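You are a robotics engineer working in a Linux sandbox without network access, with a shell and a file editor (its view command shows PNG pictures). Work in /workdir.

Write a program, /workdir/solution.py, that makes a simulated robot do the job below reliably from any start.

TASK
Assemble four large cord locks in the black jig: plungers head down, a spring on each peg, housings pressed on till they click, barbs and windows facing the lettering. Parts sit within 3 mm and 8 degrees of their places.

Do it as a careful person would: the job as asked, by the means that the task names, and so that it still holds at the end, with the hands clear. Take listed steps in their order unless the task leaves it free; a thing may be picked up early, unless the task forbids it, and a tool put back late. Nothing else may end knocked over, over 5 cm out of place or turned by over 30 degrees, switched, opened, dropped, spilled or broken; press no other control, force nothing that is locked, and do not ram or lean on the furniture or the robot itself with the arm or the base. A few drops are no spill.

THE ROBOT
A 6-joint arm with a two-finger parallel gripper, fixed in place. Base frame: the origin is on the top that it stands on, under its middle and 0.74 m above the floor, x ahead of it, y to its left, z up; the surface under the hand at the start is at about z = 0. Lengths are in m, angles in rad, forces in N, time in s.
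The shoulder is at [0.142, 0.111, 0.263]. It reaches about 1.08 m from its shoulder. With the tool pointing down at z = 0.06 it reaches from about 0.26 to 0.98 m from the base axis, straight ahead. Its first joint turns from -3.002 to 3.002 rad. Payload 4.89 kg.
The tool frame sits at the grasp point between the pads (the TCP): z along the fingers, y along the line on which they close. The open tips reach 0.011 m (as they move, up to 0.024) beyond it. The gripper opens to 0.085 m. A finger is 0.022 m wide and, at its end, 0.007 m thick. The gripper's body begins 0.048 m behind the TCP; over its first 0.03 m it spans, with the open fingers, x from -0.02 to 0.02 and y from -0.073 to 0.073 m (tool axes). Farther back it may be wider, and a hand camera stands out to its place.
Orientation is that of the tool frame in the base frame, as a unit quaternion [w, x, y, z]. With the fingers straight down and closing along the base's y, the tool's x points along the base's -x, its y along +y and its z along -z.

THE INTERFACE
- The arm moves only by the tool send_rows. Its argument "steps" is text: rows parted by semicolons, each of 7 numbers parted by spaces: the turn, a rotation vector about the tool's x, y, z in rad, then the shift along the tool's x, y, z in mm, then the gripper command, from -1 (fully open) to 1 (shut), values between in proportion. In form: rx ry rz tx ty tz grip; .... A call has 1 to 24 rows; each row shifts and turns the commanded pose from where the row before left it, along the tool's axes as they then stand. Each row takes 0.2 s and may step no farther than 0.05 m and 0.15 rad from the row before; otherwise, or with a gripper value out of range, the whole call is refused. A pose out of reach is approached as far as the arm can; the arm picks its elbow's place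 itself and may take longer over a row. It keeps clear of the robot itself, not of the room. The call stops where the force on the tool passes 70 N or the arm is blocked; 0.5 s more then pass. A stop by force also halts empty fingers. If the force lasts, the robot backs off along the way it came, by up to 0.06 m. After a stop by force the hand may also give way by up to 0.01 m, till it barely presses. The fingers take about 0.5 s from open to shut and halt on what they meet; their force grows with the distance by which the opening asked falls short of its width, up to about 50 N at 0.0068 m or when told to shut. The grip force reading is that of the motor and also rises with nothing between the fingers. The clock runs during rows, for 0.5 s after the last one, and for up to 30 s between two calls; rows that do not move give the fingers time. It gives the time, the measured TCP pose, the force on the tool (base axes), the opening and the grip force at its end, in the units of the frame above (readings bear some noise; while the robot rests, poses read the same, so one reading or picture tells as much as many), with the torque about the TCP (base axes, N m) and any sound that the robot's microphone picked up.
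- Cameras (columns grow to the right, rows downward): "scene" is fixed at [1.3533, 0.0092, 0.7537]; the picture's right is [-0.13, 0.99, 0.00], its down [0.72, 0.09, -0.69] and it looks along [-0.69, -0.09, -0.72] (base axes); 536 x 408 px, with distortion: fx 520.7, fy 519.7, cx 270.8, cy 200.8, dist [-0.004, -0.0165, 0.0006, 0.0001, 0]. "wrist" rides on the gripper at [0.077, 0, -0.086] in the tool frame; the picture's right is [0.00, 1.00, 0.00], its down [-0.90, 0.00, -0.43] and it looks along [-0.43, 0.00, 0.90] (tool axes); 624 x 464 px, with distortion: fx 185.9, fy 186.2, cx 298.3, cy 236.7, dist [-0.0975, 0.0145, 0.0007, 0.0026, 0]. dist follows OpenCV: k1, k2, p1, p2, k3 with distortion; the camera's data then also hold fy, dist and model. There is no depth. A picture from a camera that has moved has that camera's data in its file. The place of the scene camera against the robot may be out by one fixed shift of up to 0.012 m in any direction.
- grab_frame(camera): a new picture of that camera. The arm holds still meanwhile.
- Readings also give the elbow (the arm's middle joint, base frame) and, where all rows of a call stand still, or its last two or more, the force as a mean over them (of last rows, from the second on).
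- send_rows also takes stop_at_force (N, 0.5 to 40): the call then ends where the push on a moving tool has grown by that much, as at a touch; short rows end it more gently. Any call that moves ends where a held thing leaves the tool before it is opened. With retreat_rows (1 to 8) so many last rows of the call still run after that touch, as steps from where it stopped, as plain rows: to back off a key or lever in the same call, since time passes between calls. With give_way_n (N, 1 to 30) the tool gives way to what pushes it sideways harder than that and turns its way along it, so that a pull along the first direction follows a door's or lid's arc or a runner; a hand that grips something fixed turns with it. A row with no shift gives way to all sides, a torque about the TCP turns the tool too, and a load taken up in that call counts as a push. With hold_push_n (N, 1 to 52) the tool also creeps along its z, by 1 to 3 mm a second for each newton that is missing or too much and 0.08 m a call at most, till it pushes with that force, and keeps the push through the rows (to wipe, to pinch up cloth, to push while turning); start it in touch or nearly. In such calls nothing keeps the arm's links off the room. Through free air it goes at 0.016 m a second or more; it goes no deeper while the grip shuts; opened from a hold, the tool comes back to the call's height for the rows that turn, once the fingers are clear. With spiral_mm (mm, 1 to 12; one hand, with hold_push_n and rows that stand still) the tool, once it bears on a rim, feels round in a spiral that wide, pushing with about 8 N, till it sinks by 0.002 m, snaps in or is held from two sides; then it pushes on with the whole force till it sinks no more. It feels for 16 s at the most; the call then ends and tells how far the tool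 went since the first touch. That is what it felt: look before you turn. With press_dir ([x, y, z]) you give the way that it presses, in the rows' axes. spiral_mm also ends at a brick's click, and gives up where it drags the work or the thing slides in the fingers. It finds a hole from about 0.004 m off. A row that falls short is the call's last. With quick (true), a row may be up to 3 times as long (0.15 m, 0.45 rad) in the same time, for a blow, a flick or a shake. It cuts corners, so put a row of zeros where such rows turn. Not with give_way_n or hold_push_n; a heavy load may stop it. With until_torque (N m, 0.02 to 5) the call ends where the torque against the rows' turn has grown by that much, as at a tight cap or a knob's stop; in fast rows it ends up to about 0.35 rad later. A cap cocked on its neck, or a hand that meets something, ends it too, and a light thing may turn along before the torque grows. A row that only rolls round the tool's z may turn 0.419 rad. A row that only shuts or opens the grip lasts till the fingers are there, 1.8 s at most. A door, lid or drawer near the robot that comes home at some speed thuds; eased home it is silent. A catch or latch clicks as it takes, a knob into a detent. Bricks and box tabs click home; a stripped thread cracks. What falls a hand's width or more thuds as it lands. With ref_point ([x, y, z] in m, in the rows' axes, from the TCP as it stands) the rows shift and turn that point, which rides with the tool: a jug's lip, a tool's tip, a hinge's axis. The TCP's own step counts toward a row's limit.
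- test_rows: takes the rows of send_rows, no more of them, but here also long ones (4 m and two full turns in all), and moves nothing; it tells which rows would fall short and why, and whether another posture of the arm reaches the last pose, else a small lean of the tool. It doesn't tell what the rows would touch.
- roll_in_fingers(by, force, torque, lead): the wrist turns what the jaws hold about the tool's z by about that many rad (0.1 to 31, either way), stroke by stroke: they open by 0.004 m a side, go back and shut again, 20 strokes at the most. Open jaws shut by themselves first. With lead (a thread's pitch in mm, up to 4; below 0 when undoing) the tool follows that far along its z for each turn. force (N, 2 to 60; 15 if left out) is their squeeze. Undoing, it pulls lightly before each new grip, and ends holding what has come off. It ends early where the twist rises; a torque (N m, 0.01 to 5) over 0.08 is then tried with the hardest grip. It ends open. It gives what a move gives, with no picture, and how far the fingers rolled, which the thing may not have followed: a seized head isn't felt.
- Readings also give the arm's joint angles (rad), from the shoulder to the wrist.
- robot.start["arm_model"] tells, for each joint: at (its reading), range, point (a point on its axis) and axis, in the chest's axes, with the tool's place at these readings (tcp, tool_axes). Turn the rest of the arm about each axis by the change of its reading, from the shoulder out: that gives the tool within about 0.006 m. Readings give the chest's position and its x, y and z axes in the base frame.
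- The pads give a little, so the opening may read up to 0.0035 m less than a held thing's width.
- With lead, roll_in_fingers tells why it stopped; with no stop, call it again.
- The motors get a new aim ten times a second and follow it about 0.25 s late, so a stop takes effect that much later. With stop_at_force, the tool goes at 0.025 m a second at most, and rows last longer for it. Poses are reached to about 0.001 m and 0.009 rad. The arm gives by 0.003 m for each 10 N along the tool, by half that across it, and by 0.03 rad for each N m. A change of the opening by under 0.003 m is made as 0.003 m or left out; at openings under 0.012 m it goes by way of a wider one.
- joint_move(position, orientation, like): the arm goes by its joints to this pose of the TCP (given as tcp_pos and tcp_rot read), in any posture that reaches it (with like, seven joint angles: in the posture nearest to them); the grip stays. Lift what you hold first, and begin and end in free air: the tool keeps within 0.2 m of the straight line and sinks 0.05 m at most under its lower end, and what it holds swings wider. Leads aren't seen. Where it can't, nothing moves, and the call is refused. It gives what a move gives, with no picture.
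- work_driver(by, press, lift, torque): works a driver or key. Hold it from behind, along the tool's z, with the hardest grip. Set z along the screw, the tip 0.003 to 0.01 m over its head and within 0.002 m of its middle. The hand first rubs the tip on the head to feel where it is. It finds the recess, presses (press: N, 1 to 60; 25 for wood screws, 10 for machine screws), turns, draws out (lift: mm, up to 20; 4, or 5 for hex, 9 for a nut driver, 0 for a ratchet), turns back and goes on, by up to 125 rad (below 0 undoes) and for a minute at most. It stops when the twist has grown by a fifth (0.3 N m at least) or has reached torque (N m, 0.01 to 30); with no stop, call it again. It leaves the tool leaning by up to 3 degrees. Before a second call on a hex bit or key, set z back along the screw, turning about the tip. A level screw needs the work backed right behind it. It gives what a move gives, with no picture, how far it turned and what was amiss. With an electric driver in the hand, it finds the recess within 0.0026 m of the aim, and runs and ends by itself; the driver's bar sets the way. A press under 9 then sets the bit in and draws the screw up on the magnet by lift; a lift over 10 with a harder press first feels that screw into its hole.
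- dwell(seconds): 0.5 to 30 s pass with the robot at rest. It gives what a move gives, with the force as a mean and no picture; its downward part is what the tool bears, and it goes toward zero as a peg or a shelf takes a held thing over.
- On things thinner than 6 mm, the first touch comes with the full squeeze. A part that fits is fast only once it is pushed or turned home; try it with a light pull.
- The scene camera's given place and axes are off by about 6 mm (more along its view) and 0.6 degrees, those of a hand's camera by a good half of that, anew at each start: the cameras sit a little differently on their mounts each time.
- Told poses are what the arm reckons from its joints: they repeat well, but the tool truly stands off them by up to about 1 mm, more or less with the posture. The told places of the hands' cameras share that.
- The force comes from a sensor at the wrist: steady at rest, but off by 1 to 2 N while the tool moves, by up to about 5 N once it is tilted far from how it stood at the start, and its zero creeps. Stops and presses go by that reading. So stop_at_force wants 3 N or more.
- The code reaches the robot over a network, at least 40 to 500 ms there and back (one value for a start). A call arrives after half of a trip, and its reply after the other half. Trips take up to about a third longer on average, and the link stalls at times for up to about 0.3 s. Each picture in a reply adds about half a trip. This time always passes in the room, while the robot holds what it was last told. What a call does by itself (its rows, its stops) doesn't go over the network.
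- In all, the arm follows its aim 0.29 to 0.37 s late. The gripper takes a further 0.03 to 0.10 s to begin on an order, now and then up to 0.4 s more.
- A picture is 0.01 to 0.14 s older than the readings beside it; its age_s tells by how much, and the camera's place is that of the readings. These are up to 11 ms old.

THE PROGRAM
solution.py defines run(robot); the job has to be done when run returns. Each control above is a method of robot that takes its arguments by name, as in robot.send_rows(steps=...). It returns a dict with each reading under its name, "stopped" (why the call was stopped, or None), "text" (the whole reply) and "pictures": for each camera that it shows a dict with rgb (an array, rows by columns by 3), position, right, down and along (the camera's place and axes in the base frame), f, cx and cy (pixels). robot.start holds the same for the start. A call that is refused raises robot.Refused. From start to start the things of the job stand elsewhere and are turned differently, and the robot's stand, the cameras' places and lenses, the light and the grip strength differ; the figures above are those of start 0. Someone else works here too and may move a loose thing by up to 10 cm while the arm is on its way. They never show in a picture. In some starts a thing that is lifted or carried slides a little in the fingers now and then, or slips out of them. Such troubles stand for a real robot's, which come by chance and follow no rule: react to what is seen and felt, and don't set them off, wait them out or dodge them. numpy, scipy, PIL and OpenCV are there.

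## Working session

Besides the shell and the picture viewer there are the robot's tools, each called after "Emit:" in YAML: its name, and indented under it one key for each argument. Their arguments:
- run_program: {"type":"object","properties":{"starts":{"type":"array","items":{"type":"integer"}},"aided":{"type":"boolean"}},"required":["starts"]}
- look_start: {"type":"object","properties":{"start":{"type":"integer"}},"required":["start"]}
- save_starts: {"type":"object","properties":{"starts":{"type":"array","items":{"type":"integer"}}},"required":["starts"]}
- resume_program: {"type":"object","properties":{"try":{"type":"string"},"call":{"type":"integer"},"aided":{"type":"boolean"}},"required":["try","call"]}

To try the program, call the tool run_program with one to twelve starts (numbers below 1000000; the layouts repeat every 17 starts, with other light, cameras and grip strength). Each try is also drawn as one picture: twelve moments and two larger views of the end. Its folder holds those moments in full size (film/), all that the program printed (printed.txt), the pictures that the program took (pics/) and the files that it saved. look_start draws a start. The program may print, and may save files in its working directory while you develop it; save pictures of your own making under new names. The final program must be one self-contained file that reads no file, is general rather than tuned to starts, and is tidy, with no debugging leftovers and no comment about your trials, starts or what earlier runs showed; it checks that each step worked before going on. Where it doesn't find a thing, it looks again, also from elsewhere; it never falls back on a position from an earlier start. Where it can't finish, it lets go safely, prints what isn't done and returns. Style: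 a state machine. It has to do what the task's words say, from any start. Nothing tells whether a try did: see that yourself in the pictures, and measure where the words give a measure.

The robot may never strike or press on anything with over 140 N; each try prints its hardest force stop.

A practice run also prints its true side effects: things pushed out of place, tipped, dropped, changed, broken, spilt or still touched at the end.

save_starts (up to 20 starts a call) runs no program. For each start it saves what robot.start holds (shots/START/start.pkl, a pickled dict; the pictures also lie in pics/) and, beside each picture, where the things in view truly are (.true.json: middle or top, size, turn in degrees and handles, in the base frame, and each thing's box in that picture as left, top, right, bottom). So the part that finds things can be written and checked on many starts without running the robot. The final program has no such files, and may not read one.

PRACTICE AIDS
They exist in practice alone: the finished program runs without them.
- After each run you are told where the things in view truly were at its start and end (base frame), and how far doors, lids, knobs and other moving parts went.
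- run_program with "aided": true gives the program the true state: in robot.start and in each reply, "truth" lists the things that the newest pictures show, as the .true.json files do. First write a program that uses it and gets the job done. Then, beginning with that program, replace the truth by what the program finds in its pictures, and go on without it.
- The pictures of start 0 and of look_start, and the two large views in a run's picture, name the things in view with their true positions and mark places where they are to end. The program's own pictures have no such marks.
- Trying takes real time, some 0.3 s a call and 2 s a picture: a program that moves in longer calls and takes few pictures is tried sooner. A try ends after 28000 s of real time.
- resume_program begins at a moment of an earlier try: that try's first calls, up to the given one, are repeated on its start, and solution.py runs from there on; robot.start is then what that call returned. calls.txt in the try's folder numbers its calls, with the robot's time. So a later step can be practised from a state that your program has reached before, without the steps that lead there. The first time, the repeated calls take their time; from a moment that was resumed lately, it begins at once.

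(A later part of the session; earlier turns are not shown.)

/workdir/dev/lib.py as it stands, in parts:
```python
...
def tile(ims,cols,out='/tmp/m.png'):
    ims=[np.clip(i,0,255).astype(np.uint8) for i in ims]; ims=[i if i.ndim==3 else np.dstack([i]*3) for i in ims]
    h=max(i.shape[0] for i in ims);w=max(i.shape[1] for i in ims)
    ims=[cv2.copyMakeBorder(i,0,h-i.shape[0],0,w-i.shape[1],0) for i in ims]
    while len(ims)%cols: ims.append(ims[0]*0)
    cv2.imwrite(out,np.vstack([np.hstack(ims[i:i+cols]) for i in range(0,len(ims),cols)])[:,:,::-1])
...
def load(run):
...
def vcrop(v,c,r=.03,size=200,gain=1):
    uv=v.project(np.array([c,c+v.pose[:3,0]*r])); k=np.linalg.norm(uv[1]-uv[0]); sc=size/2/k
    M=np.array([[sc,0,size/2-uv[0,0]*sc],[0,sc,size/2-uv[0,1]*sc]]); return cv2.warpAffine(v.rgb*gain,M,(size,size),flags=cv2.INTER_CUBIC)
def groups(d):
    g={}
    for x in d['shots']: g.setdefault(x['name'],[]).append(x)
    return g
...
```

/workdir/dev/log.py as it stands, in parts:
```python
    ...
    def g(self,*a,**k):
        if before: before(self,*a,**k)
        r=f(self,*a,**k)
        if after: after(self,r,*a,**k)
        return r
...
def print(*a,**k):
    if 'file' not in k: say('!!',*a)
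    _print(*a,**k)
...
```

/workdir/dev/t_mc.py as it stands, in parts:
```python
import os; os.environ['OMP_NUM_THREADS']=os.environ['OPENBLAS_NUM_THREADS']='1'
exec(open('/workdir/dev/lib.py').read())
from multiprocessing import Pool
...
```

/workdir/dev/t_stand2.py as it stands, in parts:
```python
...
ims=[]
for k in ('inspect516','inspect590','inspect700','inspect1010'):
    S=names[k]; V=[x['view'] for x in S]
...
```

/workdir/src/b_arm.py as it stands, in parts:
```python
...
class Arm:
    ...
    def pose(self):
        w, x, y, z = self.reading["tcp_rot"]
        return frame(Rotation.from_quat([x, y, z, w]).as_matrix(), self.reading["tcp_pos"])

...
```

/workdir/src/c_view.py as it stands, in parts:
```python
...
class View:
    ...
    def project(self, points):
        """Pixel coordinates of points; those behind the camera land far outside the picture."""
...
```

```bash
cd /workdir && cat src/g_plan.py
```

```text
# ---------------------------------------------------------------- planning among the things

TRAVEL_HEIGHT = 0.065
STEEPEST_TOOL = 62 * DEG
DRAG_LENGTH = 0.045


@dataclass
class Grasp:
    """A way to hold a part: its pose in the tool frame, and from where the hand comes."""
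    held: np.ndarray
    width: float
    away: np.ndarray
    cost: float
    opening: float = 0.0

    def tool(self, part_pose):
        return part_pose @ inverse(self.held)


def grasp_at(part, grip, side, pitch, across, depth):
    """The grip's point lies so far across the pads and so far behind their tips. None if that is too near their edge."""
    closing = side * part.pose[:3, :3] @ grip.axis
    down = unit(closing * closing[2] - EZ)
    tool = (frame(np.c_[np.cross(closing, down), closing, down], carry(part.pose, grip.point))
            @ turn(EY * pitch) @ shift(-across, 0, depth - tip_reach(grip.width)))
    held = inverse(tool) @ part.pose
    stagger = np.abs(held[:3, :3] @ grip.stagger)
    margin = min(depth - stagger[2], 11 * MM - abs(across) - stagger[0])
    if margin < grip.margin:
        return None
    cost = grip.cost + 2.0 * grip.margin / margin + 0.02 * abs(across) / MM + 0.5 * slant(-tool[:3, 2])
    return Grasp(held, grip.width, -down, cost)


def straight_grasps(part):
    """The grasps from straight above by which an upright part goes into the jig."""
    grip = part.shape.grips[0]
    return [grasp_at(part, grip, side, 0.0, 0.0, grip.depths[0]) for side in (1, -1)]


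def all_grasps(part):
    grasps = []
    for grip, side in product(part.shape.grips, (1, -1)):
        if abs(part.pose[2, :3] @ grip.axis) > 0.8:
            continue
        for pitch in np.array([0, 12, 25, 35, 45, 55, -12, -25, -35, -45, -55]) * DEG:
            for across, depth in product(np.array([0, 3, 5, 6.5, 8, 9.2, -3, -5, -6.5, -8, -9.2]) * MM, grip.depths):
                grasp = grasp_at(part, grip, side, pitch, across, depth)
                if grasp and stands_clear(grasp.tool(part.pose), grip.width, part.ground + 0.35 * MM):
                    grasps.append(grasp)
    return grasps


def stands_clear(tool, opening, height):
    return slant(-tool[:3, 2]) < STEEPEST_TOOL and underside(tool, opening) > height


def set_down_options(part, rests):
    """Cost, grasp and index of the rest, for the grasps that can set the part down in one of these attitudes."""
    options = []
    for grasp, (index, rest) in product(all_grasps(part), enumerate(rests)):
        tool = grasp.tool(rest)
        if stands_clear(tool, grasp.width, -1.3 * MM) and stands_clear(tool, grasp.width + 12 * MM, -1.3 * MM):
            drop = max(0.0, 0.5 - underside(tool, grasp.width) / MM)
            options.append((grasp.cost + 0.25 * drop + 0.5 * slant(-tool[:3, 2]), grasp, index))
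    return sorted(options, key=lambda option: option[0])


def onward_grasps(part):
    """The grasps by which a part that rests so is best taken next."""
    if part.upright:
        return straight_grasps(part)
    options = set_down_options(part, part.shape.upright()) or set_down_options(part, part.shape.flat())
    return [grasp for _, grasp, _ in options[:2]]


class Bench:
    """What is known to stand on the table, and the room that it leaves the arm."""

    def __init__(self, linkage):
        self.linkage = linkage
        self.jig = None
        self.locks = [Lock(slot) for slot in SLOTS]
        self.racks, self.loose, self.walls, self.failed_picks, self.bumps = [], [], [], [], []
        self.clutter = self.spots = self.used_spots = np.zeros((0, 3))
        self.bulk_map = None

    def bulk_distance(self, points):
        """How far these points lie from the nearest bulky thing."""
        plan, distances = self.bulk_map
        return sample(distances, plan.cells(points))

    @property
    def blocks(self):
        return [self.jig, *self.racks] if self.jig else []

    @property
    def fitted(self):
        return [part for lock in self.locks for part in lock.parts]

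    @property
    def checked(self):
        return [part for lock in self.locks if lock.clicked or not lock.doubtful for part in lock.parts]

    @property
    def spring_rack(self):
        return next((rack for rack in self.racks if rack.shape is SPRING_RACK), None)

    def pins(self):
        """The poses of springs on the rack's pins."""
        rack = self.spring_rack
        return [rack.pose @ on_table(x, 0, np.pi / 2, SPRING_RACK.size[2] + SPRING.half[2]) for x in PINS] if rack else []

    def on_pin(self, spring):
        return any(apart(spring.place, pin[:3, 3]) < 3 * MM for pin in self.pins())

    def seat(self, lock, shape):
        """Where a part belongs: the plunger in the slot, the others over the plunger as it was measured."""
        place = carry(self.jig.pose, (lock.slot, 0, 0)) if shape is PLUNGER else lock.parts[0].place
        return on_table(*place[:2], heading(self.jig.pose), shape.seat_height)

    def lies_on(self, lock, part):
        """Whether a loose part reaches into the space above a lock's slot."""
        space = Box(self.jig.pose @ shift(lock.slot), (-0.026, -0.017, 0.023), (0.026, 0.017, 0.08))
        return space.distance(part.points()).min() < 0

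    def boxes(self):
        return [box for block in self.blocks for box in block.boxes()]

    def floor(self, plan):
        """The height of the surface in each cell."""
        heights = np.zeros(plan.shape)
        for block in self.blocks:
            heights[block.boxes()[0].distance(plan.at(1 * MM)) < 0] = block.shape.size[2]
        return heights

    def floors_near(self, point, margin):
        """The heights of the surfaces that something near this point may rest on."""
        near = [block for block in self.blocks if block.boxes()[0].distance(np.r_[point[:2], 5 * MM]) < margin]
        return [0.0] + [floor for block in near for floor in block.shape.floors]

    def ground_under(self, part):
        lowest = part.points()[:, 2].min()
        return max([0.0] + [floor for floor in self.floors_near(part.place, 2 * MM) if floor < lowest + 2 * MM])

    def open_table(self, plan, margin):
        """The cells around the jig and in the arm's range that keep this margin from bulky things."""
        return np.all([self.bulk_distance(plan.points) > margin + 5 * MM, np.linalg.norm(plan.points, axis=-1) > 0.27,
                       apart(plan.points, self.jig.place) < 0.42, *(wall.distance(plan.points) > 0 for wall in self.walls)], 0)

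    def cloud(self, without=None):
        things = [thing for thing in self.blocks + self.loose + self.fitted if thing is not without]
        return np.concatenate([self.clutter, *(thing.points() for thing in things)])

    def surroundings(self, part):
        """The points that a hand may meet at a part: neither its ground nor what is inside it."""
        cloud = self.cloud(without=part)
        cloud = cloud[(apart(cloud, part.place) < 0.3) & (cloud[:, 2] > part.ground + 0.5 * MM)]
        return cloud[~part.shape.solid(carry(inverse(part.pose), cloud))]

    def room(self, tool, opening, cloud):
        """The hand's least distance from the things, up to 30 mm; below zero where the arm cannot stand so."""
        if not self.linkage.reaches(tool) or any(apart(tool[:3, 3], bump) < 0.03 and tool[2, 3] < bump[2] + 0.025 for bump in self.bumps):
            return -1.0
        boxes, corners = hand_bulk(opening)
        centres, radii = self.linkage.spheres(tool)
        room = min(30 * MM, (centres[:, 2] - radii).min() - 0.035)
        for wall in self.walls:
            room = min(room, wall.distance(carry(tool, corners)).min() - 6 * MM, (wall.distance(centres) - radii).min() - 0.015)
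        cloud = cloud[cloud[:, 2] > underside(tool, opening) - room]
        tall = cloud[cloud[:, 2] > 0.06]
        if len(tall):
            room = min(room, (np.linalg.norm(tall - centres[:, None], axis=-1) - radii[:, None]).min() - 0.01)
        local = (cloud - tool[:3, 3]) @ tool[:3, :3]
        local = local[((local > corners.min(0) - room) & (local < corners.max(0) + room)).all(1)]
        return min([room] + [box.distance(local).min() for box in boxes if len(local)])

    def route(self, start, goal, opening, overhang):
        """Waypoints up, across and down, as low as the things on the way allow; None if there is no such way."""
        cloud = self.cloud()
        for level in TRAVEL_HEIGHT + overhang + np.array([0, 0.02, 0.05, 0.09, 0.15, 0.24]):
            ends = [raised(pose, max(0.0, level - underside(pose, opening))) for pose in (start, goal)]
            if all(underside(pose, opening) > TRAVEL_HEIGHT + overhang - 5 * MM
                   and self.room(pose, opening, cloud + EZ * overhang) > 8 * MM for pose in self.linkage.path(*ends)):
                return [*ends, goal]
        return None

    def viewpoint(self, target, eye, yaw, lowest):
        """A tool pose that shows the target from as near to the eye as can be, the camera turned towards yaw."""
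        cloud, sight = self.cloud(), eye - target
        steps = lattice((-0.6,) * 3, (0.6,) * 3, 0.15).reshape(-1, 3)
        along = steps @ unit(sight)
        strays = np.hypot(np.linalg.norm(steps - np.outer(along, unit(sight)), axis=1), np.where(along > 0, 0.5, 2) * along)
        stances = list(product(np.arange(-150, 181, 30) * DEG, np.array([0, 12, 25, 38, -12, -25, -38]) * DEG))
        axes = np.array([(tool_pose((0, 0, 0), yaw + swing, tilt) @ CAMERA_IN_TOOL)[:3, :3] for swing, tilt in stances])
        eyes = eye + steps * np.linalg.norm(sight)
        x, y, z = np.einsum("ei,sij->jes", target - eyes, axes)
        shown = (np.abs(x) < 1.05 * z) & (y > -0.8 * z) & (y < 0.02 * z)
        costs = strays[:, None] + [0.06 * abs(swing) + 0.12 * abs(tilt) for swing, tilt in stances]
        for e, s in np.argwhere(shown)[np.argsort(costs[shown])]:
            tool = frame(axes[s], eyes[e]) @ inverse(CAMERA_IN_TOOL)
            if (underside(tool, FULL_OPENING) > lowest and self.linkage.reaches(raised(tool, 0.06))
                    and self.room(tool, FULL_OPENING, cloud) > 14 * MM):
                return tool
        return None

    def approach_room(self, part, grasp, cloud):
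        """Picks the opening for a grasp, and gives the room that the hand has on its way in; less where it has failed."""
        tool = grasp.tool(part.pose)
        if not self.linkage.reaches(raised(tool, 0.08)):
            return -1.0
        rooms = {}
        closed = self.room(tool, grasp.width, cloud)
        if min(self.room(tool @ shift(slip), grasp.width, part.points()) for slip in (-1.5 * MM, 1.5 * MM)) < -0.8 * MM:
            return -1.0
        for opening in grasp.width + np.array([12, 8, 5.5]) * MM:
            if closed > -3 * MM and underside(tool, opening) > part.ground + 0.3 * MM:
                poses = [nudge(tool, np.r_[grasp.away * back, 0, 0, 0]) for back in (0, 0.012, 0.035)]
                rooms[opening] = min(closed, *(self.room(pose, opening, cloud) for pose in poses),
                                     1 * MM + self.room(tool, opening, part.points()))
        grasp.opening = max(rooms, key=rooms.get, default=0.0)
        failures = sum(np.linalg.norm((tool - failed)[:3, 3]) < 7 * MM
                       and np.abs((tool * failed)[:3, 1:3].sum(0)).min() > np.cos(14 * DEG) for failed in self.failed_picks)
        return rooms.get(grasp.opening, -1.0) - 2.5 * MM * failures

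    def best_transfer(self, part, options, destination, least_room):
        """Of the options (cost, grasp, way to rest), the cheapest for which there is room at both ends."""
        cloud = self.surroundings(part)
        best, least, refused = None, np.inf, 0
        for cost, grasp, rest in sorted(options, key=lambda option: option[0])[:1200]:
            if cost >= least or refused > 12:
                break
            room = self.approach_room(part, grasp, cloud)
            cost += 0.5 * max(0.0, 4 - room / MM)
            if room > least_room and cost < least:
                target = destination(grasp, rest)
                if target is None:
                    refused += 1
                else:
                    best, least = (grasp, target), cost
        return best

    def free_place(self, part, grasp, rest, onward=()):
        """Where the held part can be set down in this attitude, with space all around it and for the onward grasps."""
        cloud = self.cloud(without=part)
        distances = cKDTree(cloud[:, :2]).query(self.spots[:, :2])[0]
        uses = (apart(self.spots[:, None], self.used_spots) < 0.015).sum(1)
        costs = (apart(self.spots, part.place) + 0.5 * apart(self.spots, self.jig.place) + 0.02 * uses
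                 + 8 * np.maximum(0.07 - distances, 0) + 2.5 * np.maximum(0.2 - self.bulk_distance(self.spots), 0))
        roll = self.linkage.roll(grasp.tool(part.pose))

        def roomy(grasp, target):
            return all(self.room(raised(grasp.tool(target), height), grasp.width + 12 * MM, cloud) > 10 * MM
                       for height in (0, 0.04, 0.09))

        spots = self.spots[np.argsort(costs)]
        for spot in [*spots[:12], *spots[12:200:10]]:
            targets = [on_table(*spot[:2], yaw) @ rest for yaw in np.arange(0, 360, 20) * DEG]
            for target in sorted(targets, key=lambda pose: abs(self.linkage.roll(grasp.tool(pose)) - roll / 2)):
                if roomy(grasp, target) and (not onward or any(roomy(later, target) for later in onward)):
                    return target
        return None

    def plan_set_down(self, part, rests, least_room):
        """A grasp and a free place that bring the part into one of these attitudes."""
        onward = [onward_grasps(Thing(part.shape, rest)) for rest in rests]
        return self.best_transfer(part, set_down_options(part, rests),
                                  lambda grasp, index: self.free_place(part, grasp, rests[index], onward[index]), least_room)

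    def plan_move(self, part):
        """A way to stand the part up on a free spot or, failing that, to get it there at all."""
        return (self.plan_set_down(part, part.shape.upright(), 1.5 * MM)
                or self.plan_set_down(part, part.shape.flat(), -1 * MM)
                or self.plan_set_down(part, part.shape.overturned(), -1 * MM))

    def plan_drag(self, part):
        """A pose of the shut fingers on the part's top, and a free way along which they draw it towards the open table."""
        cloud, skin = self.surroundings(part), part.points()
        things, top = cKDTree(cloud[:, :2]), skin[skin[:, 2] > skin[:, 2].max() - 1 * MM].mean(0)

        def clearance(way):
            return min([things.query((skin + way)[:, :2])[0].min()] + [wall.distance(skin + way).min() for wall in self.walls])

        least = min(clearance(0.0) - 1 * MM, 3 * MM)
        ways = [DRAG_LENGTH * turn(EZ * yaw)[:3, 0] for yaw in np.arange(0, 360, 15) * DEG]
        ways = [way for way in ways if all(clearance(way * share) > least for share in np.arange(1, 10) / 9)]
        ways.sort(key=lambda way: apart(self.spots, part.place + way).min(initial=1.0) - min(clearance(way), 0.025))
        for way, tilt, yaw in product(ways[:5], np.array([0, 20, -20, 35, -35, 50, -50]) * DEG, np.arange(0, 360, 20) * DEG):
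            tool = shift(*top) @ tool_pose((0, 0, 0), yaw, tilt) @ shift(-11 * MM * np.sign(tilt), 0, -tip_reach(0))
            if all(self.room(shift(*step) @ tool, 0.0, cloud) > 2 * MM
                   for step in (0 * way, way / 2, way, EZ * 0.04, way + EZ * 0.04, EZ * 0.08)):
                return tool, way
        return None

    def plan_fitting(self, part, seat):
        """A grasp and a pose that bring the part to its seat. Only a spring may be fitted by a slanting hand."""
        cloud, pose = self.cloud(without=part), part.pose
        seats = [seat @ seat_turn for seat_turn in part.shape.seat_turns]

        def seat_with_room(grasp, seat):
            tool = grasp.tool(seat)
            roomy = all(self.room(raised(tool, height), opening, cloud) > 0.4 * MM
                        for height, opening in ((0, grasp.width), (0, grasp.opening), (0.05, grasp.opening)))
            return seat if roomy else None

        for grasps, twin in product([straight_grasps] * part.upright + [all_grasps] * (part.shape is SPRING), part.shape.twins):
            part.pose = pose @ twin
            options = [(grasp.cost + 0.5 * slant(-tool[:3, 2]) + 0.02 * abs(self.linkage.roll(tool)), grasp, seat)
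                       for grasp, seat in product(grasps(part), seats) for tool in [grasp.tool(seat)]
                       if slant(-tool[:3, 2]) < STEEPEST_TOOL]
            plan = self.best_transfer(part, options, seat_with_room, (1.5 if grasps is straight_grasps else 0.8) * MM)
            if plan:
                return plan
        part.pose = pose
        return None
```

```bash
cd /workdir && cat src/h_look.py src/b_arm.py
```

```text
# ---------------------------------------------------------------- going about and looking

SAME_PLACE = 0.022


class Setback(Exception):
    """A step did not work as planned."""


class Scout:
    """Takes the hand across the table and keeps the bench up to date with what its camera shows."""

    def __init__(self, robot):
        self.arm = Arm(robot)
        self.bench = Bench(self.arm.linkage)
        self.mount = Mount()
        self.area = np.eye(4)
        self.lowest = 0.13
        self.fixtures, self.fixed_bulk = 0.0, False
        self.thorough = False

    def way_to(self, goal, overhang=0.0):
        """Waypoints to the goal, by way of the jig if need be; None if there is no free way."""
        start, opening = self.arm.aim, max(self.arm.opening, round(self.arm.width, 3))
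        middle = tool_pose(carry(self.area, (-0.08, 0, 0.2)), heading(self.area))
        for stations in ([start, goal], [start, middle, goal]):
            legs = [self.bench.route(*leg, opening, overhang) for leg in zip(stations, stations[1:])]
            if all(legs):
                return sum(legs, [])
        return None

    def travel(self, goal, overhang=0.0):
        stops = self.way_to(goal, overhang)
        if not stops:
            raise Setback("no free way")
        self.go(stops)
        if self.arm.fell_short:
            raise Setback("out of reach")

    def go(self, stops):
        """Runs through the waypoints. Where the arm bumps into something, that place is shunned from then on."""
        if not self.arm.move(*stops, rest=2) and not self.arm.fell_short:
            if "left the tool" in self.arm.reading["stopped"]:
                raise Setback("the part has slipped from the fingers")
            self.bench.bumps.append(self.arm.pose[:3, 3])
            raise Setback("stopped on the way")

    def snap(self):
        return View(self.arm.picture(), self.mount, self.arm.width)

    def look(self, target, sight, yaw):
        """A list with the view of the target from the end of the sight vector; empty if the camera cannot get there."""
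        tool = self.bench.viewpoint(target, target + sight, yaw, self.lowest)
        if self.arm.opening != FULL_OPENING:
            self.arm.set_opening(FULL_OPENING)
        stops = tool is not None and self.way_to(tool)
        if not stops:
            return []
        self.go(stops)
        return [self.snap()]

    def look_in_area(self, target, sight, yaw):
        return self.look(carry(self.area, target), self.area[:3, :3] @ sight, heading(self.area) + yaw * DEG)

    def handy_yaw(self, pose):
        """That direction along a thing in which the wrist is least wound up."""
        yaws = heading(pose), heading(pose) + np.pi
        return min(yaws, key=lambda yaw: abs(self.arm.linkage.roll(tool_pose(pose[:3, 3], yaw))))

    def seek_jig(self):
        """Steps towards the likeliest place, looking anew with both cameras after each step. True once the jig is found."""
        arm, views, ruled_out = self.arm, [], []
        arm.move(raised(arm.aim, max(0.0, 0.32 - arm.aim[2, 3])))
        for _ in range(12):
            views.append(self.snap())
            guess = guess_jig([View(arm.picture("scene")), *views], ruled_out)
            way = (guess - arm.aim)[:3, 3] * (1, 1, 0)
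            try:
                if np.linalg.norm(way) < 0.2 and len(views) > 1:
                    self.spot_jig(guess)
                    return True
                self.travel(shift(*way * 0.17 / max(np.linalg.norm(way), 0.17)) @ arm.aim)
            except Setback:
                ruled_out.append(guess[:3, 3])
        return False

    def spot_jig(self, guess):
        """Looks down on a guess from high up, and finds the jig there and the leaflet behind it."""
        self.lowest, views = 0.29, []
        for _ in range(2):
            self.area = on_table(*guess[:2, 3], self.handy_yaw(guess))
            views += [view for x in (-0.06, 0.08) for view in self.look_in_area((x, 0, 0), (-0.1, 0, 0.40), 0)]
            score, guess = find_bars(JIG, Plan(self.area, (-0.25, -0.2), (0.25, 0.2), 2 * MM), views, np.arange(0, 180, 2) * DEG)[0]
            if score < 0.5:
                raise Setback("the jig is not there")
            if apart(guess[:3, 3], self.area[:3, 3]) < 0.05 and abs(guess[:3, 0] @ self.area[:3, 1]) < 0.25:
                break
        self.area = on_table(*guess[:2, 3], self.handy_yaw(guess))
        self.bench.jig = Thing(JIG, self.area)
        self.bench.walls = find_leaflet(Plan(self.area, (-0.5, -0.4), (0.5, 0.4), 3 * MM), views, guess[:3, 3])

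    def overview(self, wide):
        """Views that cover the table around the jig."""
        self.lowest, views = 0.125, []
        stations = (-0.38, -0.2, 0.0, 0.2, 0.38) if wide else (-0.29, -0.1, 0.09, 0.28)
        rows = (-0.27, -0.08, 0.08, 0.27) if wide else (-0.17, 0.0, 0.17)
        for index, x in enumerate(stations):
            for y in rows[::(-1) ** index]:
                if all(wall.distance(carry(self.area, (0, y, 0))) > 0.05 and wall.distance(carry(self.area, (0, y, 0.24))) > 0.13
                       for wall in self.bench.walls):
                    views += self.look_in_area((x, y, 0), (0, 0, 0.235), 0 if x < 0.15 else 150)
        return views

    def lock_views(self, locks):
        """Views of these locks, from high enough to clear what may lie on them."""
        self.lowest = 0.065
        return [view for lock in locks for view in self.views_around(self.bench.seat(lock, PLUNGER), PLUNGER.looks[0], 0.14)]

    def table_plan(self, pitch):
        return Plan(self.area, (-0.48, -0.39), (0.48, 0.39), pitch)

    def map_obstacles(self, views):
        """Finds the racks, the clutter and the free spots; from then on the hand may come low."""
        bench, plan = self.bench, self.table_plan(3 * MM)
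        bench.racks = find_racks(plan, views, bench.jig.boxes())
        bench.clutter, bare, bulky = find_clutter(plan, views, bench.blocks, bench.walls, self.fixed_bulk)
        bench.bulk_map = plan, (ndimage.distance_transform_edt(~bulky) * plan.pitch).astype(np.float32)
        spots = plan.points[::7, ::7][~plan.grown(~bare, 0.035)[::7, ::7]]
        spots = spots[bench.bulk_distance(spots) > 0.08]
        bench.spots = spots[[bench.linkage.spare_reach(tool_pose(spot + EZ * 0.1, 0)) > 0.05 for spot in spots]]
        self.lowest = 0.034

    def map_table(self, views):
        """Finds the obstacles and the loose parts; stray springs are sought only if some are missing."""
        bench = self.bench
        self.map_obstacles(views)
        bench.loose = [Thing(SPRING, pin, merit=0.9) for pin in bench.pins() if not pin_is_bare(pin[:3, 3], views)]
        self.note_parts(find_parts(self.table_plan(3 * MM), views, bench, self.thorough) + bench.fitted)
        if sum(part.shape is SPRING for part in bench.loose + bench.fitted) < len(SLOTS):
            self.note_parts(find_springs(self.table_plan(2 * MM), views, bench, 8, self.fixtures))

    def note_fixtures(self, views):
        """Remembers the bulky things, and what looks like a spring and is none, such as screws and writing."""
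        self.fixed_bulk = self.bench.bulk_map[1] == 0
        self.fixtures = cv2.dilate(steel_map(self.table_plan(2 * MM), views, self.bench)[0], disc(2))

    def note_parts(self, parts):
        """Adds parts to the bench; what was taken for clutter at their places is explained by them."""
        bench = self.bench
        for part in parts:
            clear = cKDTree(part.points()[:, :2]).query(bench.clutter[:, :2], distance_upper_bound=0.02)[0] > 9 * MM
            bench.clutter = bench.clutter[clear | (bench.clutter[:, 2] > 0.0125)]
        bench.loose += [part for part in parts if part not in bench.fitted]

    def calibrate_on(self, views, reaches):
        """Fits the camera's place, together with the jig and the parts that rest level on the table."""
        bench = self.bench
        parts = [part for part in bench.loose if part.shape is not SPRING and part.merit > 0.62 and part.off_level() < 2.5 * MM]
        things = [[JIG, on_table(*bench.jig.place[:2], heading(bench.jig.pose)), spread_of(10, 0.2, 0.05, 5)]]
        things += [[part.shape, part.levelled(), spread_of(3, 0.2, 1, 5)] for part in parts]
        calibrate(self.mount, things, views, reaches)
        for thing, (_, pose, _) in zip([bench.jig, *parts], things):
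            thing.pose = pose
        bench.jig.pose = on_table(*bench.jig.place[:2], heading(bench.jig.pose))

    def jig_views(self):
        """Close views of the jig from all around."""
        stances = [((0.06, 0, 0.02), (0.03, 0, 0.12), 150), ((0, 0, 0.02), (0, 0, 0.14), 90), ((0, 0, 0.012), (0, -0.09, 0.11), 90),
                   ((0.05, 0, 0.02), (-0.04, 0, 0.12), 0), ((-0.06, 0, 0.02), (-0.03, 0, 0.12), 0),
                   ((0, 0, 0.012), (0, 0.09, 0.11), -90), ((0, 0, 0.02), (0, 0, 0.14), -90)]
        return [view for stance in stances for view in self.look_in_area(*stance)]

    def views_around(self, pose, leans, distance=0.105):
        """Views of a place from directions that lean so many degrees along and across the thing there."""
        yaw = self.handy_yaw(pose)
        sights = [turn(EZ * yaw)[:3, :3] @ (np.tan(along * DEG), np.tan(across * DEG), 1) for along, across in leans]
        return [view for sight in sights for view in self.look(pose[:3, 3], sight * distance, yaw)]

    def rescan(self, centre, views, thorough):
        """Finds the white parts at a place anew, and those beside it as far as they are plain to see."""
        bench = self.bench
        found = find_parts(Plan(on_table(*centre[:2], 0), (-0.075, -0.075), (0.075, 0.075), 2 * MM), views, bench, thorough)
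        found = [part for part in found if apart(part.place, centre) < (0.055 if part.merit > SURE else SAME_PLACE)]
        bench.loose = [part for part in bench.loose if part.shape is SPRING
                       or apart(part.place, centre) > (SAME_PLACE if part.merit > LIKELY else 0.045)
                       and all(apart(part.place, other.place) > 0.012 for other in found)]
        self.note_parts(found)
        return found

    def inspect(self, part):
        """Looks closely where a part was seen. Gives what is there now, or None."""
        if part.shape is not SPRING:
            seen = self.inspect_white(part)
        else:
            self.bench.loose.remove(part)
            seen = self.inspect_pin(part) if self.bench.on_pin(part) else self.inspect_stray(part)
        if seen:
            seen.ground = self.bench.ground_under(seen)
            if seen.upright:
                seen.pose = on_table(*seen.place[:2], heading(seen.pose), seen.place[2])
            elif seen.shape is not SPRING and seen.off_level() < 1.2 * MM:
                seen.pose = seen.levelled()
        return seen

    def inspect_white(self, part):
        """Adds views till the part is found and its sides are told apart."""
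        views, seen = [], None
        for leans in part.shape.looks:
            views += self.views_around(part.pose, leans)
            seen = nearest(self.rescan(part.place, views, self.thorough or len(views) > 3), part.place, LIKELY)
            if seen:
                part = seen
                if read_marks(seen, views, self.bench.boxes()) > 1.2 or seen.shape is PLUNGER and not seen.upright:
                    break
        return seen

    def inspect_pin(self, spring):
        """Measures the rack again, and with it the pin that the spring stands on."""
        bench, rack = self.bench, self.bench.spring_rack
        views = self.views_around(spring.pose @ turn(EZ * np.pi / 2), SPRING.looks[0], distance=0.12)
        seen = fit_block(SPRING_RACK, rack.pose, views)
        if seen.agreement < 0.35 or apart(seen.place, rack.place) > 6 * MM:
            raise Setback("the spring rack is not where it was")
        moved = on_table(*seen.place[:2], heading(seen.pose)) @ inverse(rack.pose)
        for thing in [spring, rack, *(part for part in bench.loose if part.shape is SPRING and bench.on_pin(part))]:
            thing.pose = moved @ thing.pose
        if pin_is_bare(spring.place, views):
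            return None
        bench.loose.append(spring)
        return spring

    def inspect_stray(self, spring):
        views, plan = [], Plan(on_table(*spring.place[:2], 0), (-0.025, -0.025), (0.025, 0.025), 1 * MM)
        for leans in SPRING.looks:
            views += self.views_around(spring.pose @ turn(EZ * np.pi / 2), leans, distance=0.09)
            seen = nearest(find_springs(plan, views, self.bench, 3), spring.place, 0.42)
            if seen:
                if seen.upright:  # being round, it is best taken along the nearest block
                    block = min(self.bench.blocks, key=lambda block: block.boxes()[0].distance(seen.place))
                    seen.pose = on_table(*seen.place[:2], heading(block.pose) + np.pi / 2, seen.place[2])
                self.note_parts([seen])
                return seen
        return None


def nearest(parts, place, least_merit):
    """The well-seen part at or close to a place, if there is one."""
    parts = [part for part in parts if part.merit > least_merit and apart(part.place, place) < SAME_PLACE]
    return min(parts, key=lambda part: apart(part.place, place), default=None)


# ---------------------------------------------------------------- the arm

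FULL_OPENING = 0.085
CAMERA_IN_TOOL = shift(0.077, 0.0, -0.086) @ turn(-EY * 0.4449) @ turn(EZ * np.pi / 2)


def tip_reach(opening):
    """How far the fingertips stand beyond the TCP: they swing forward as they close."""
    return np.interp(opening, [0.0, 0.02, 0.045, 0.06, 0.075, 0.085], [0.0243, 0.024, 0.0218, 0.019, 0.015, 0.0113])


def hand_boxes(tool, opening, margin=0.0):
    """The pads, the links behind them and the palm."""
    inner, tip = opening / 2, tip_reach(opening)
    spans = [((0.020, -0.040, -0.150), (0.040, -0.047))]
    for side in (1, -1):
        spans += [((0.011, side * inner, tip - 0.0375), (side * (inner + 0.007), tip)),
                  ((0.0135, side * (inner + 0.003), tip - 0.050), (side * (inner + 0.015), tip - 0.014)),
                  ((0.020, side * (inner / 2 + 0.005), -0.095), (side * (inner * 0.55 + 0.050), tip - 0.040))]
    boxes = [Box(tool, (-x, y0, z0), (x, y1, z1)) for (x, y0, z0), (y1, z1) in spans]
    for box in boxes:
        box.half += margin
    return boxes


@lru_cache
def hand_bulk(opening):
    """All that can touch something, the wrist and the camera included, as boxes in the tool frame and their corners."""
    boxes = hand_boxes(np.eye(4), opening) + [Box(np.eye(4), (-0.0375, -0.045, -0.16), (0.0375, 0.045, -0.078)),
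                                              Box(np.eye(4), (0.02, -0.03, -0.125), (0.10, 0.03, -0.075))]
    return boxes, np.concatenate([box.corners() for box in boxes])


def underside(tool, opening):
    """The height of the hand's lowest point."""
    return tool[2, 3] + (hand_bulk(opening)[1] @ tool[2, :3]).min()


class Linkage:
    """Where the arm's links stand for a tool pose, in its elbow-up posture."""
    UPPER_ARM, FOREARM, SIDE_STEP, WRIST_LINK, WRIST_ACROSS, HAND = 0.425, 0.392, 0.134, 0.1, 0.127, 0.242
    ROLL_LIMIT = 3.0

    def __init__(self, start):
        self.shoulder = np.add(start["chest position"], start["arm_model"]["point"][0])

    def _wrist(self, pose):
        centre = pose[:3, 3] - self.HAND * pose[:3, 2]
        out = centre - self.shoulder
        pan = np.arctan2(out[1], out[0]) - np.arcsin(min(1.0, self.SIDE_STEP / np.hypot(*out[:2])))
        side = np.array([-np.sin(pan), np.cos(pan), 0.0])
        return centre, side, unit(np.cross(pose[:3, 2], side))

    def roll(self, pose):
        """The last joint's angle."""
        link = self._wrist(pose)[2]
        return np.arctan2(link @ pose[:3, 1], -link @ pose[:3, 0])

    def _joints(self, pose):
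        centre, side, link = self._wrist(pose)
        knuckle = centre - self.WRIST_LINK * link
        wrist = knuckle - self.WRIST_ACROSS * side
        return centre, knuckle, wrist, side

    def spare_reach(self, pose):
        centre, knuckle, wrist, _ = self._joints(pose)
        span = np.linalg.norm(wrist - self.shoulder)
        inmost = min(np.hypot(*point[:2]) for point in (pose[:3, 3], centre, knuckle))
        return min(self.UPPER_ARM + self.FOREARM - span, span - 0.25, inmost - 0.26)

    def reaches(self, pose):
        return self.spare_reach(pose) > 6 * MM and abs(self.roll(pose)) < self.ROLL_LIMIT

    def spheres(self, pose):
        """Centres and radii of spheres that cover the wrist and the forearm."""
        centre, knuckle, wrist, side = self._joints(pose)
        out = wrist - self.shoulder
        span = np.linalg.norm(out)
        along = (self.UPPER_ARM ** 2 - self.FOREARM ** 2 + span ** 2) / (2 * span)
        rise = np.sqrt(max(self.UPPER_ARM ** 2 - along ** 2, 0.0))
        elbow = self.shoulder + along * out / span + rise * unit(np.cross(out, side))
        axis, link = pose[:3, 2], unit(centre - knuckle)
        centres = [centre + 0.08 * axis, centre + 0.04 * axis, centre, centre - 0.03 * axis,
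                   centre - 0.05 * link, knuckle, knuckle - 0.03 * link, knuckle - 0.06 * side,
                   wrist, wrist - 0.02 * side]
        centres += [wrist + share * (elbow - wrist) for share in (0.12, 0.24, 0.36, 0.5)]
        return np.array(centres), np.full(len(centres), 0.05)

    def path(self, start, end):
        """Poses along a straight line; the hand rolls the way that its last joint allows."""
        swing = np.cross(start[:3, 2], end[:3, 2])
        swing = unit(swing) * np.arctan2(np.linalg.norm(swing), start[:3, 2] @ end[:3, 2])
        travel = end[:3, 3] - start[:3, 3]
        first, last = self.roll(start), self.roll(end)
        pan = np.arccos(np.clip(self._wrist(start)[1] @ self._wrist(end)[1], -1, 1))
        turning = np.linalg.norm(swing) + abs(last - first) + pan
        count = int(max(np.linalg.norm(travel) / 0.04, turning / 0.13)) + 1
        poses = []
        for share in np.arange(1, count + 1) / count:
            pose = nudge(start, share * np.r_[travel, swing])
            poses.append(pose @ turn(EZ * (first + share * (last - first) - self.roll(pose))))
        return poses


class Arm:
    """Moves the tool by rows, and keeps track of the pose that they command."""
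    FREE_STRIDE, LOADED_STRIDE = 0.042, 0.016

    def __init__(self, robot):
        self.robot = robot
        self.linkage = Linkage(robot.start)
        self.reading = robot.start
        self.aim = self.pose
        self.opening = FULL_OPENING
        self.stride = self.FREE_STRIDE
        self.snaps = 0

    @property
    def pose(self):
        w, x, y, z = self.reading["tcp_rot"]
        return frame(Rotation.from_quat([x, y, z, w]).as_matrix(), self.reading["tcp_pos"])

    @property
    def width(self):
        return self.reading["gripper_width"]

    @property
    def force(self):
        return np.array(self.reading["contact_force"])

    @property
    def fell_short(self):
        return "out of reach" in self.reading["text"]

    def _send(self, poses, **options):
        grip = float(np.clip(1 - 2 * self.opening / FULL_OPENING, -1, 1))
        rows = []
        for before, after in zip([self.aim] + poses, poses):
            step = inverse(before) @ after
            rows.append(" ".join(f"{v:.5f}" for v in (*rotvec_of(step), *step[:3, 3] / MM, grip)))
        self.reading = self.robot.send_rows(steps="; ".join(rows), **options)
        self.snaps += "snap" in str(self.reading.get("heard"))

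    def follow(self, stops, **options):
        """Runs through the poses, with rows between those that lie far apart. False if something stopped the arm."""
        poses = []
        for before, after in zip([self.aim] + stops, stops):
            step = gap(before, after)
            count = int(max(np.linalg.norm(step[:3]) / self.stride, np.linalg.norm(step[3:]) / 0.135)) + 1
            poses += [nudge(before, step * (k + 1) / count) for k in range(count)]
        for first in range(0, len(poses), 24):
            batch = poses[first:first + 24]
            self._send(batch, **options)
            if self.reading["stopped"] or self.fell_short:
                self.aim = self.pose
                return False
            miss = gap(batch[-1], self.pose)
            size = max(np.linalg.norm(miss[:3]) / MM, np.linalg.norm(miss[3:]) / 0.012)
            self.aim = nudge(batch[-1], np.interp(size, (0.6, 1.6), (0.3, 1.0)) * miss)
        return True

    def move(self, *goals, rest=1):
        poses, start = [], self.aim
        for goal in goals:
            poses += self.linkage.path(start, goal)
            start = goal
        return self.follow(poses + [start] * rest)

    def settle(self, goal):
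        """Comes down on a pose, again if need be, till the tool stands close to it."""
        for _ in range(5):
            if not self.move(raised(goal, 4 * MM), goal, rest=2):
                return False
            if np.linalg.norm(gap(self.pose, goal)[:2]) < 0.35 * MM:
                break
        return True

    def feel(self, goal, force, stride=1 * MM):
        """Creeps straight to the goal, or up to the first touch. Gives the distance that was left."""
        start, step = self.aim, gap(self.aim, goal)
        length = np.linalg.norm(step[:3])
        count = int(length / stride) + 1
        if self.follow([nudge(start, step * (k + 1) / count) for k in range(count)], stop_at_force=force):
            return 0.0
        left = gap(self.pose, goal)[:3] @ unit(step[:3])
        self.aim = nudge(goal, -step * left / length)
        return max(left, 1e-6)

    def push(self, force, way=np.zeros(3)):
        """Bears down with this force, going a level way meanwhile."""
        poses = [shift(*way * share) @ self.aim for share in np.arange(1, 13) / 12]
        self._send(poses, hold_push_n=force, press_dir=(-self.aim[2, :3]).tolist())
        self.aim = self.pose

    def ease_off(self):
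        """Takes a downward push back slowly, so that nothing jumps."""
        self.follow([raised(self.aim, height) for height in np.arange(1, 19) * MM])

    def back_off(self, direction, distance):
        """Draws the hand straight back; the first stretch takes up what it was pressed in by."""
        start = self.aim
        for stretch in (min(distance, 0.02), distance):
            self.move(nudge(start, np.r_[direction * stretch, 0, 0, 0]))

    def set_opening(self, opening):
        self.opening = opening
        self.follow([self.aim])

    def picture(self, camera="wrist"):
        return self.robot.grab_frame(camera=camera)["pictures"][camera]
```

```bash
cd /workdir && cat > /tmp/a.py <<'E'
exec(open('dev/lib.py').read())
d=load('042_start113'); g=groups(d); print({k:len(v) for k,v in g.items()})
jig=d['jig']
ims=[]
for name in [k for k in g if k.startswith('survey') or k.startswith('clear') or k.startswith('inspect5')]:
    best=[]
    c=np.array([.528,.405,.025])
    for x in g[name]:
        v=x['view']; uv=v.project(c[None])[0]
        if 40<uv[0]<580 and 40<uv[1]<290: best.append((np.linalg.norm(v.pose[:3,3]-c),x['call'],v))
    best.sort(key=lambda b:b[0])
    for b in best[:2]:
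        im=np.ascontiguousarray(np.clip(vcrop(b[2],c,.06,330),0,255).astype(np.uint8)); cv2.putText(im,'%s %d'%(name,b[1]),(3,14),0,.5,(255,0,0),1); ims.append(im)
print(len(ims)); tile(ims[-16:],4)
E
python /tmp/a.py
```

```text
{'find_jig0': 6, 'calibrate10': 15, 'inspect41': 3, 'fit48': 1, 'check62': 3, 'inspect69': 3, 'fit75': 1, 'check88': 3, 'inspect95': 3, 'fit101': 1, 'check121': 3, 'inspect128': 5, 'fit138': 1, 'check156': 3, 'inspect163': 3, 'inspect192': 3, 'survey211': 8, 'inspect229': 3, 'inspect259': 3, 'inspect285': 5, 'survey298': 15, 'inspect331': 3, 'inspect352': 3, 'survey391': 18, 'clear432': 3, 'survey444': 18, 'clear485': 3, 'survey497': 18, 'clear538': 3, 'check544': 3, 'inspect551': 3, 'inspect583': 3, 'move590': 1, 'inspect608': 3, 'fit615': 1, 'check634': 3, 'check650': 3, 'inspect657': 3, 'move663': 1, 'inspect677': 5, 'move688': 1, 'inspect706': 3, 'fit714': 1, 'check734': 3, 'check750': 3, 'inspect757': 3, 'move763': 1, 'inspect780': 3, 'fit788': 1, 'check808': 3, 'check828': 3, 'inspect835': 3, 'move841': 1, 'inspect862': 3, 'fit870': 1, 'check890': 3, 'check906': 3, 'check913': 3, 'check919': 3, 'check925': 3, 'check931': 3}
20
```

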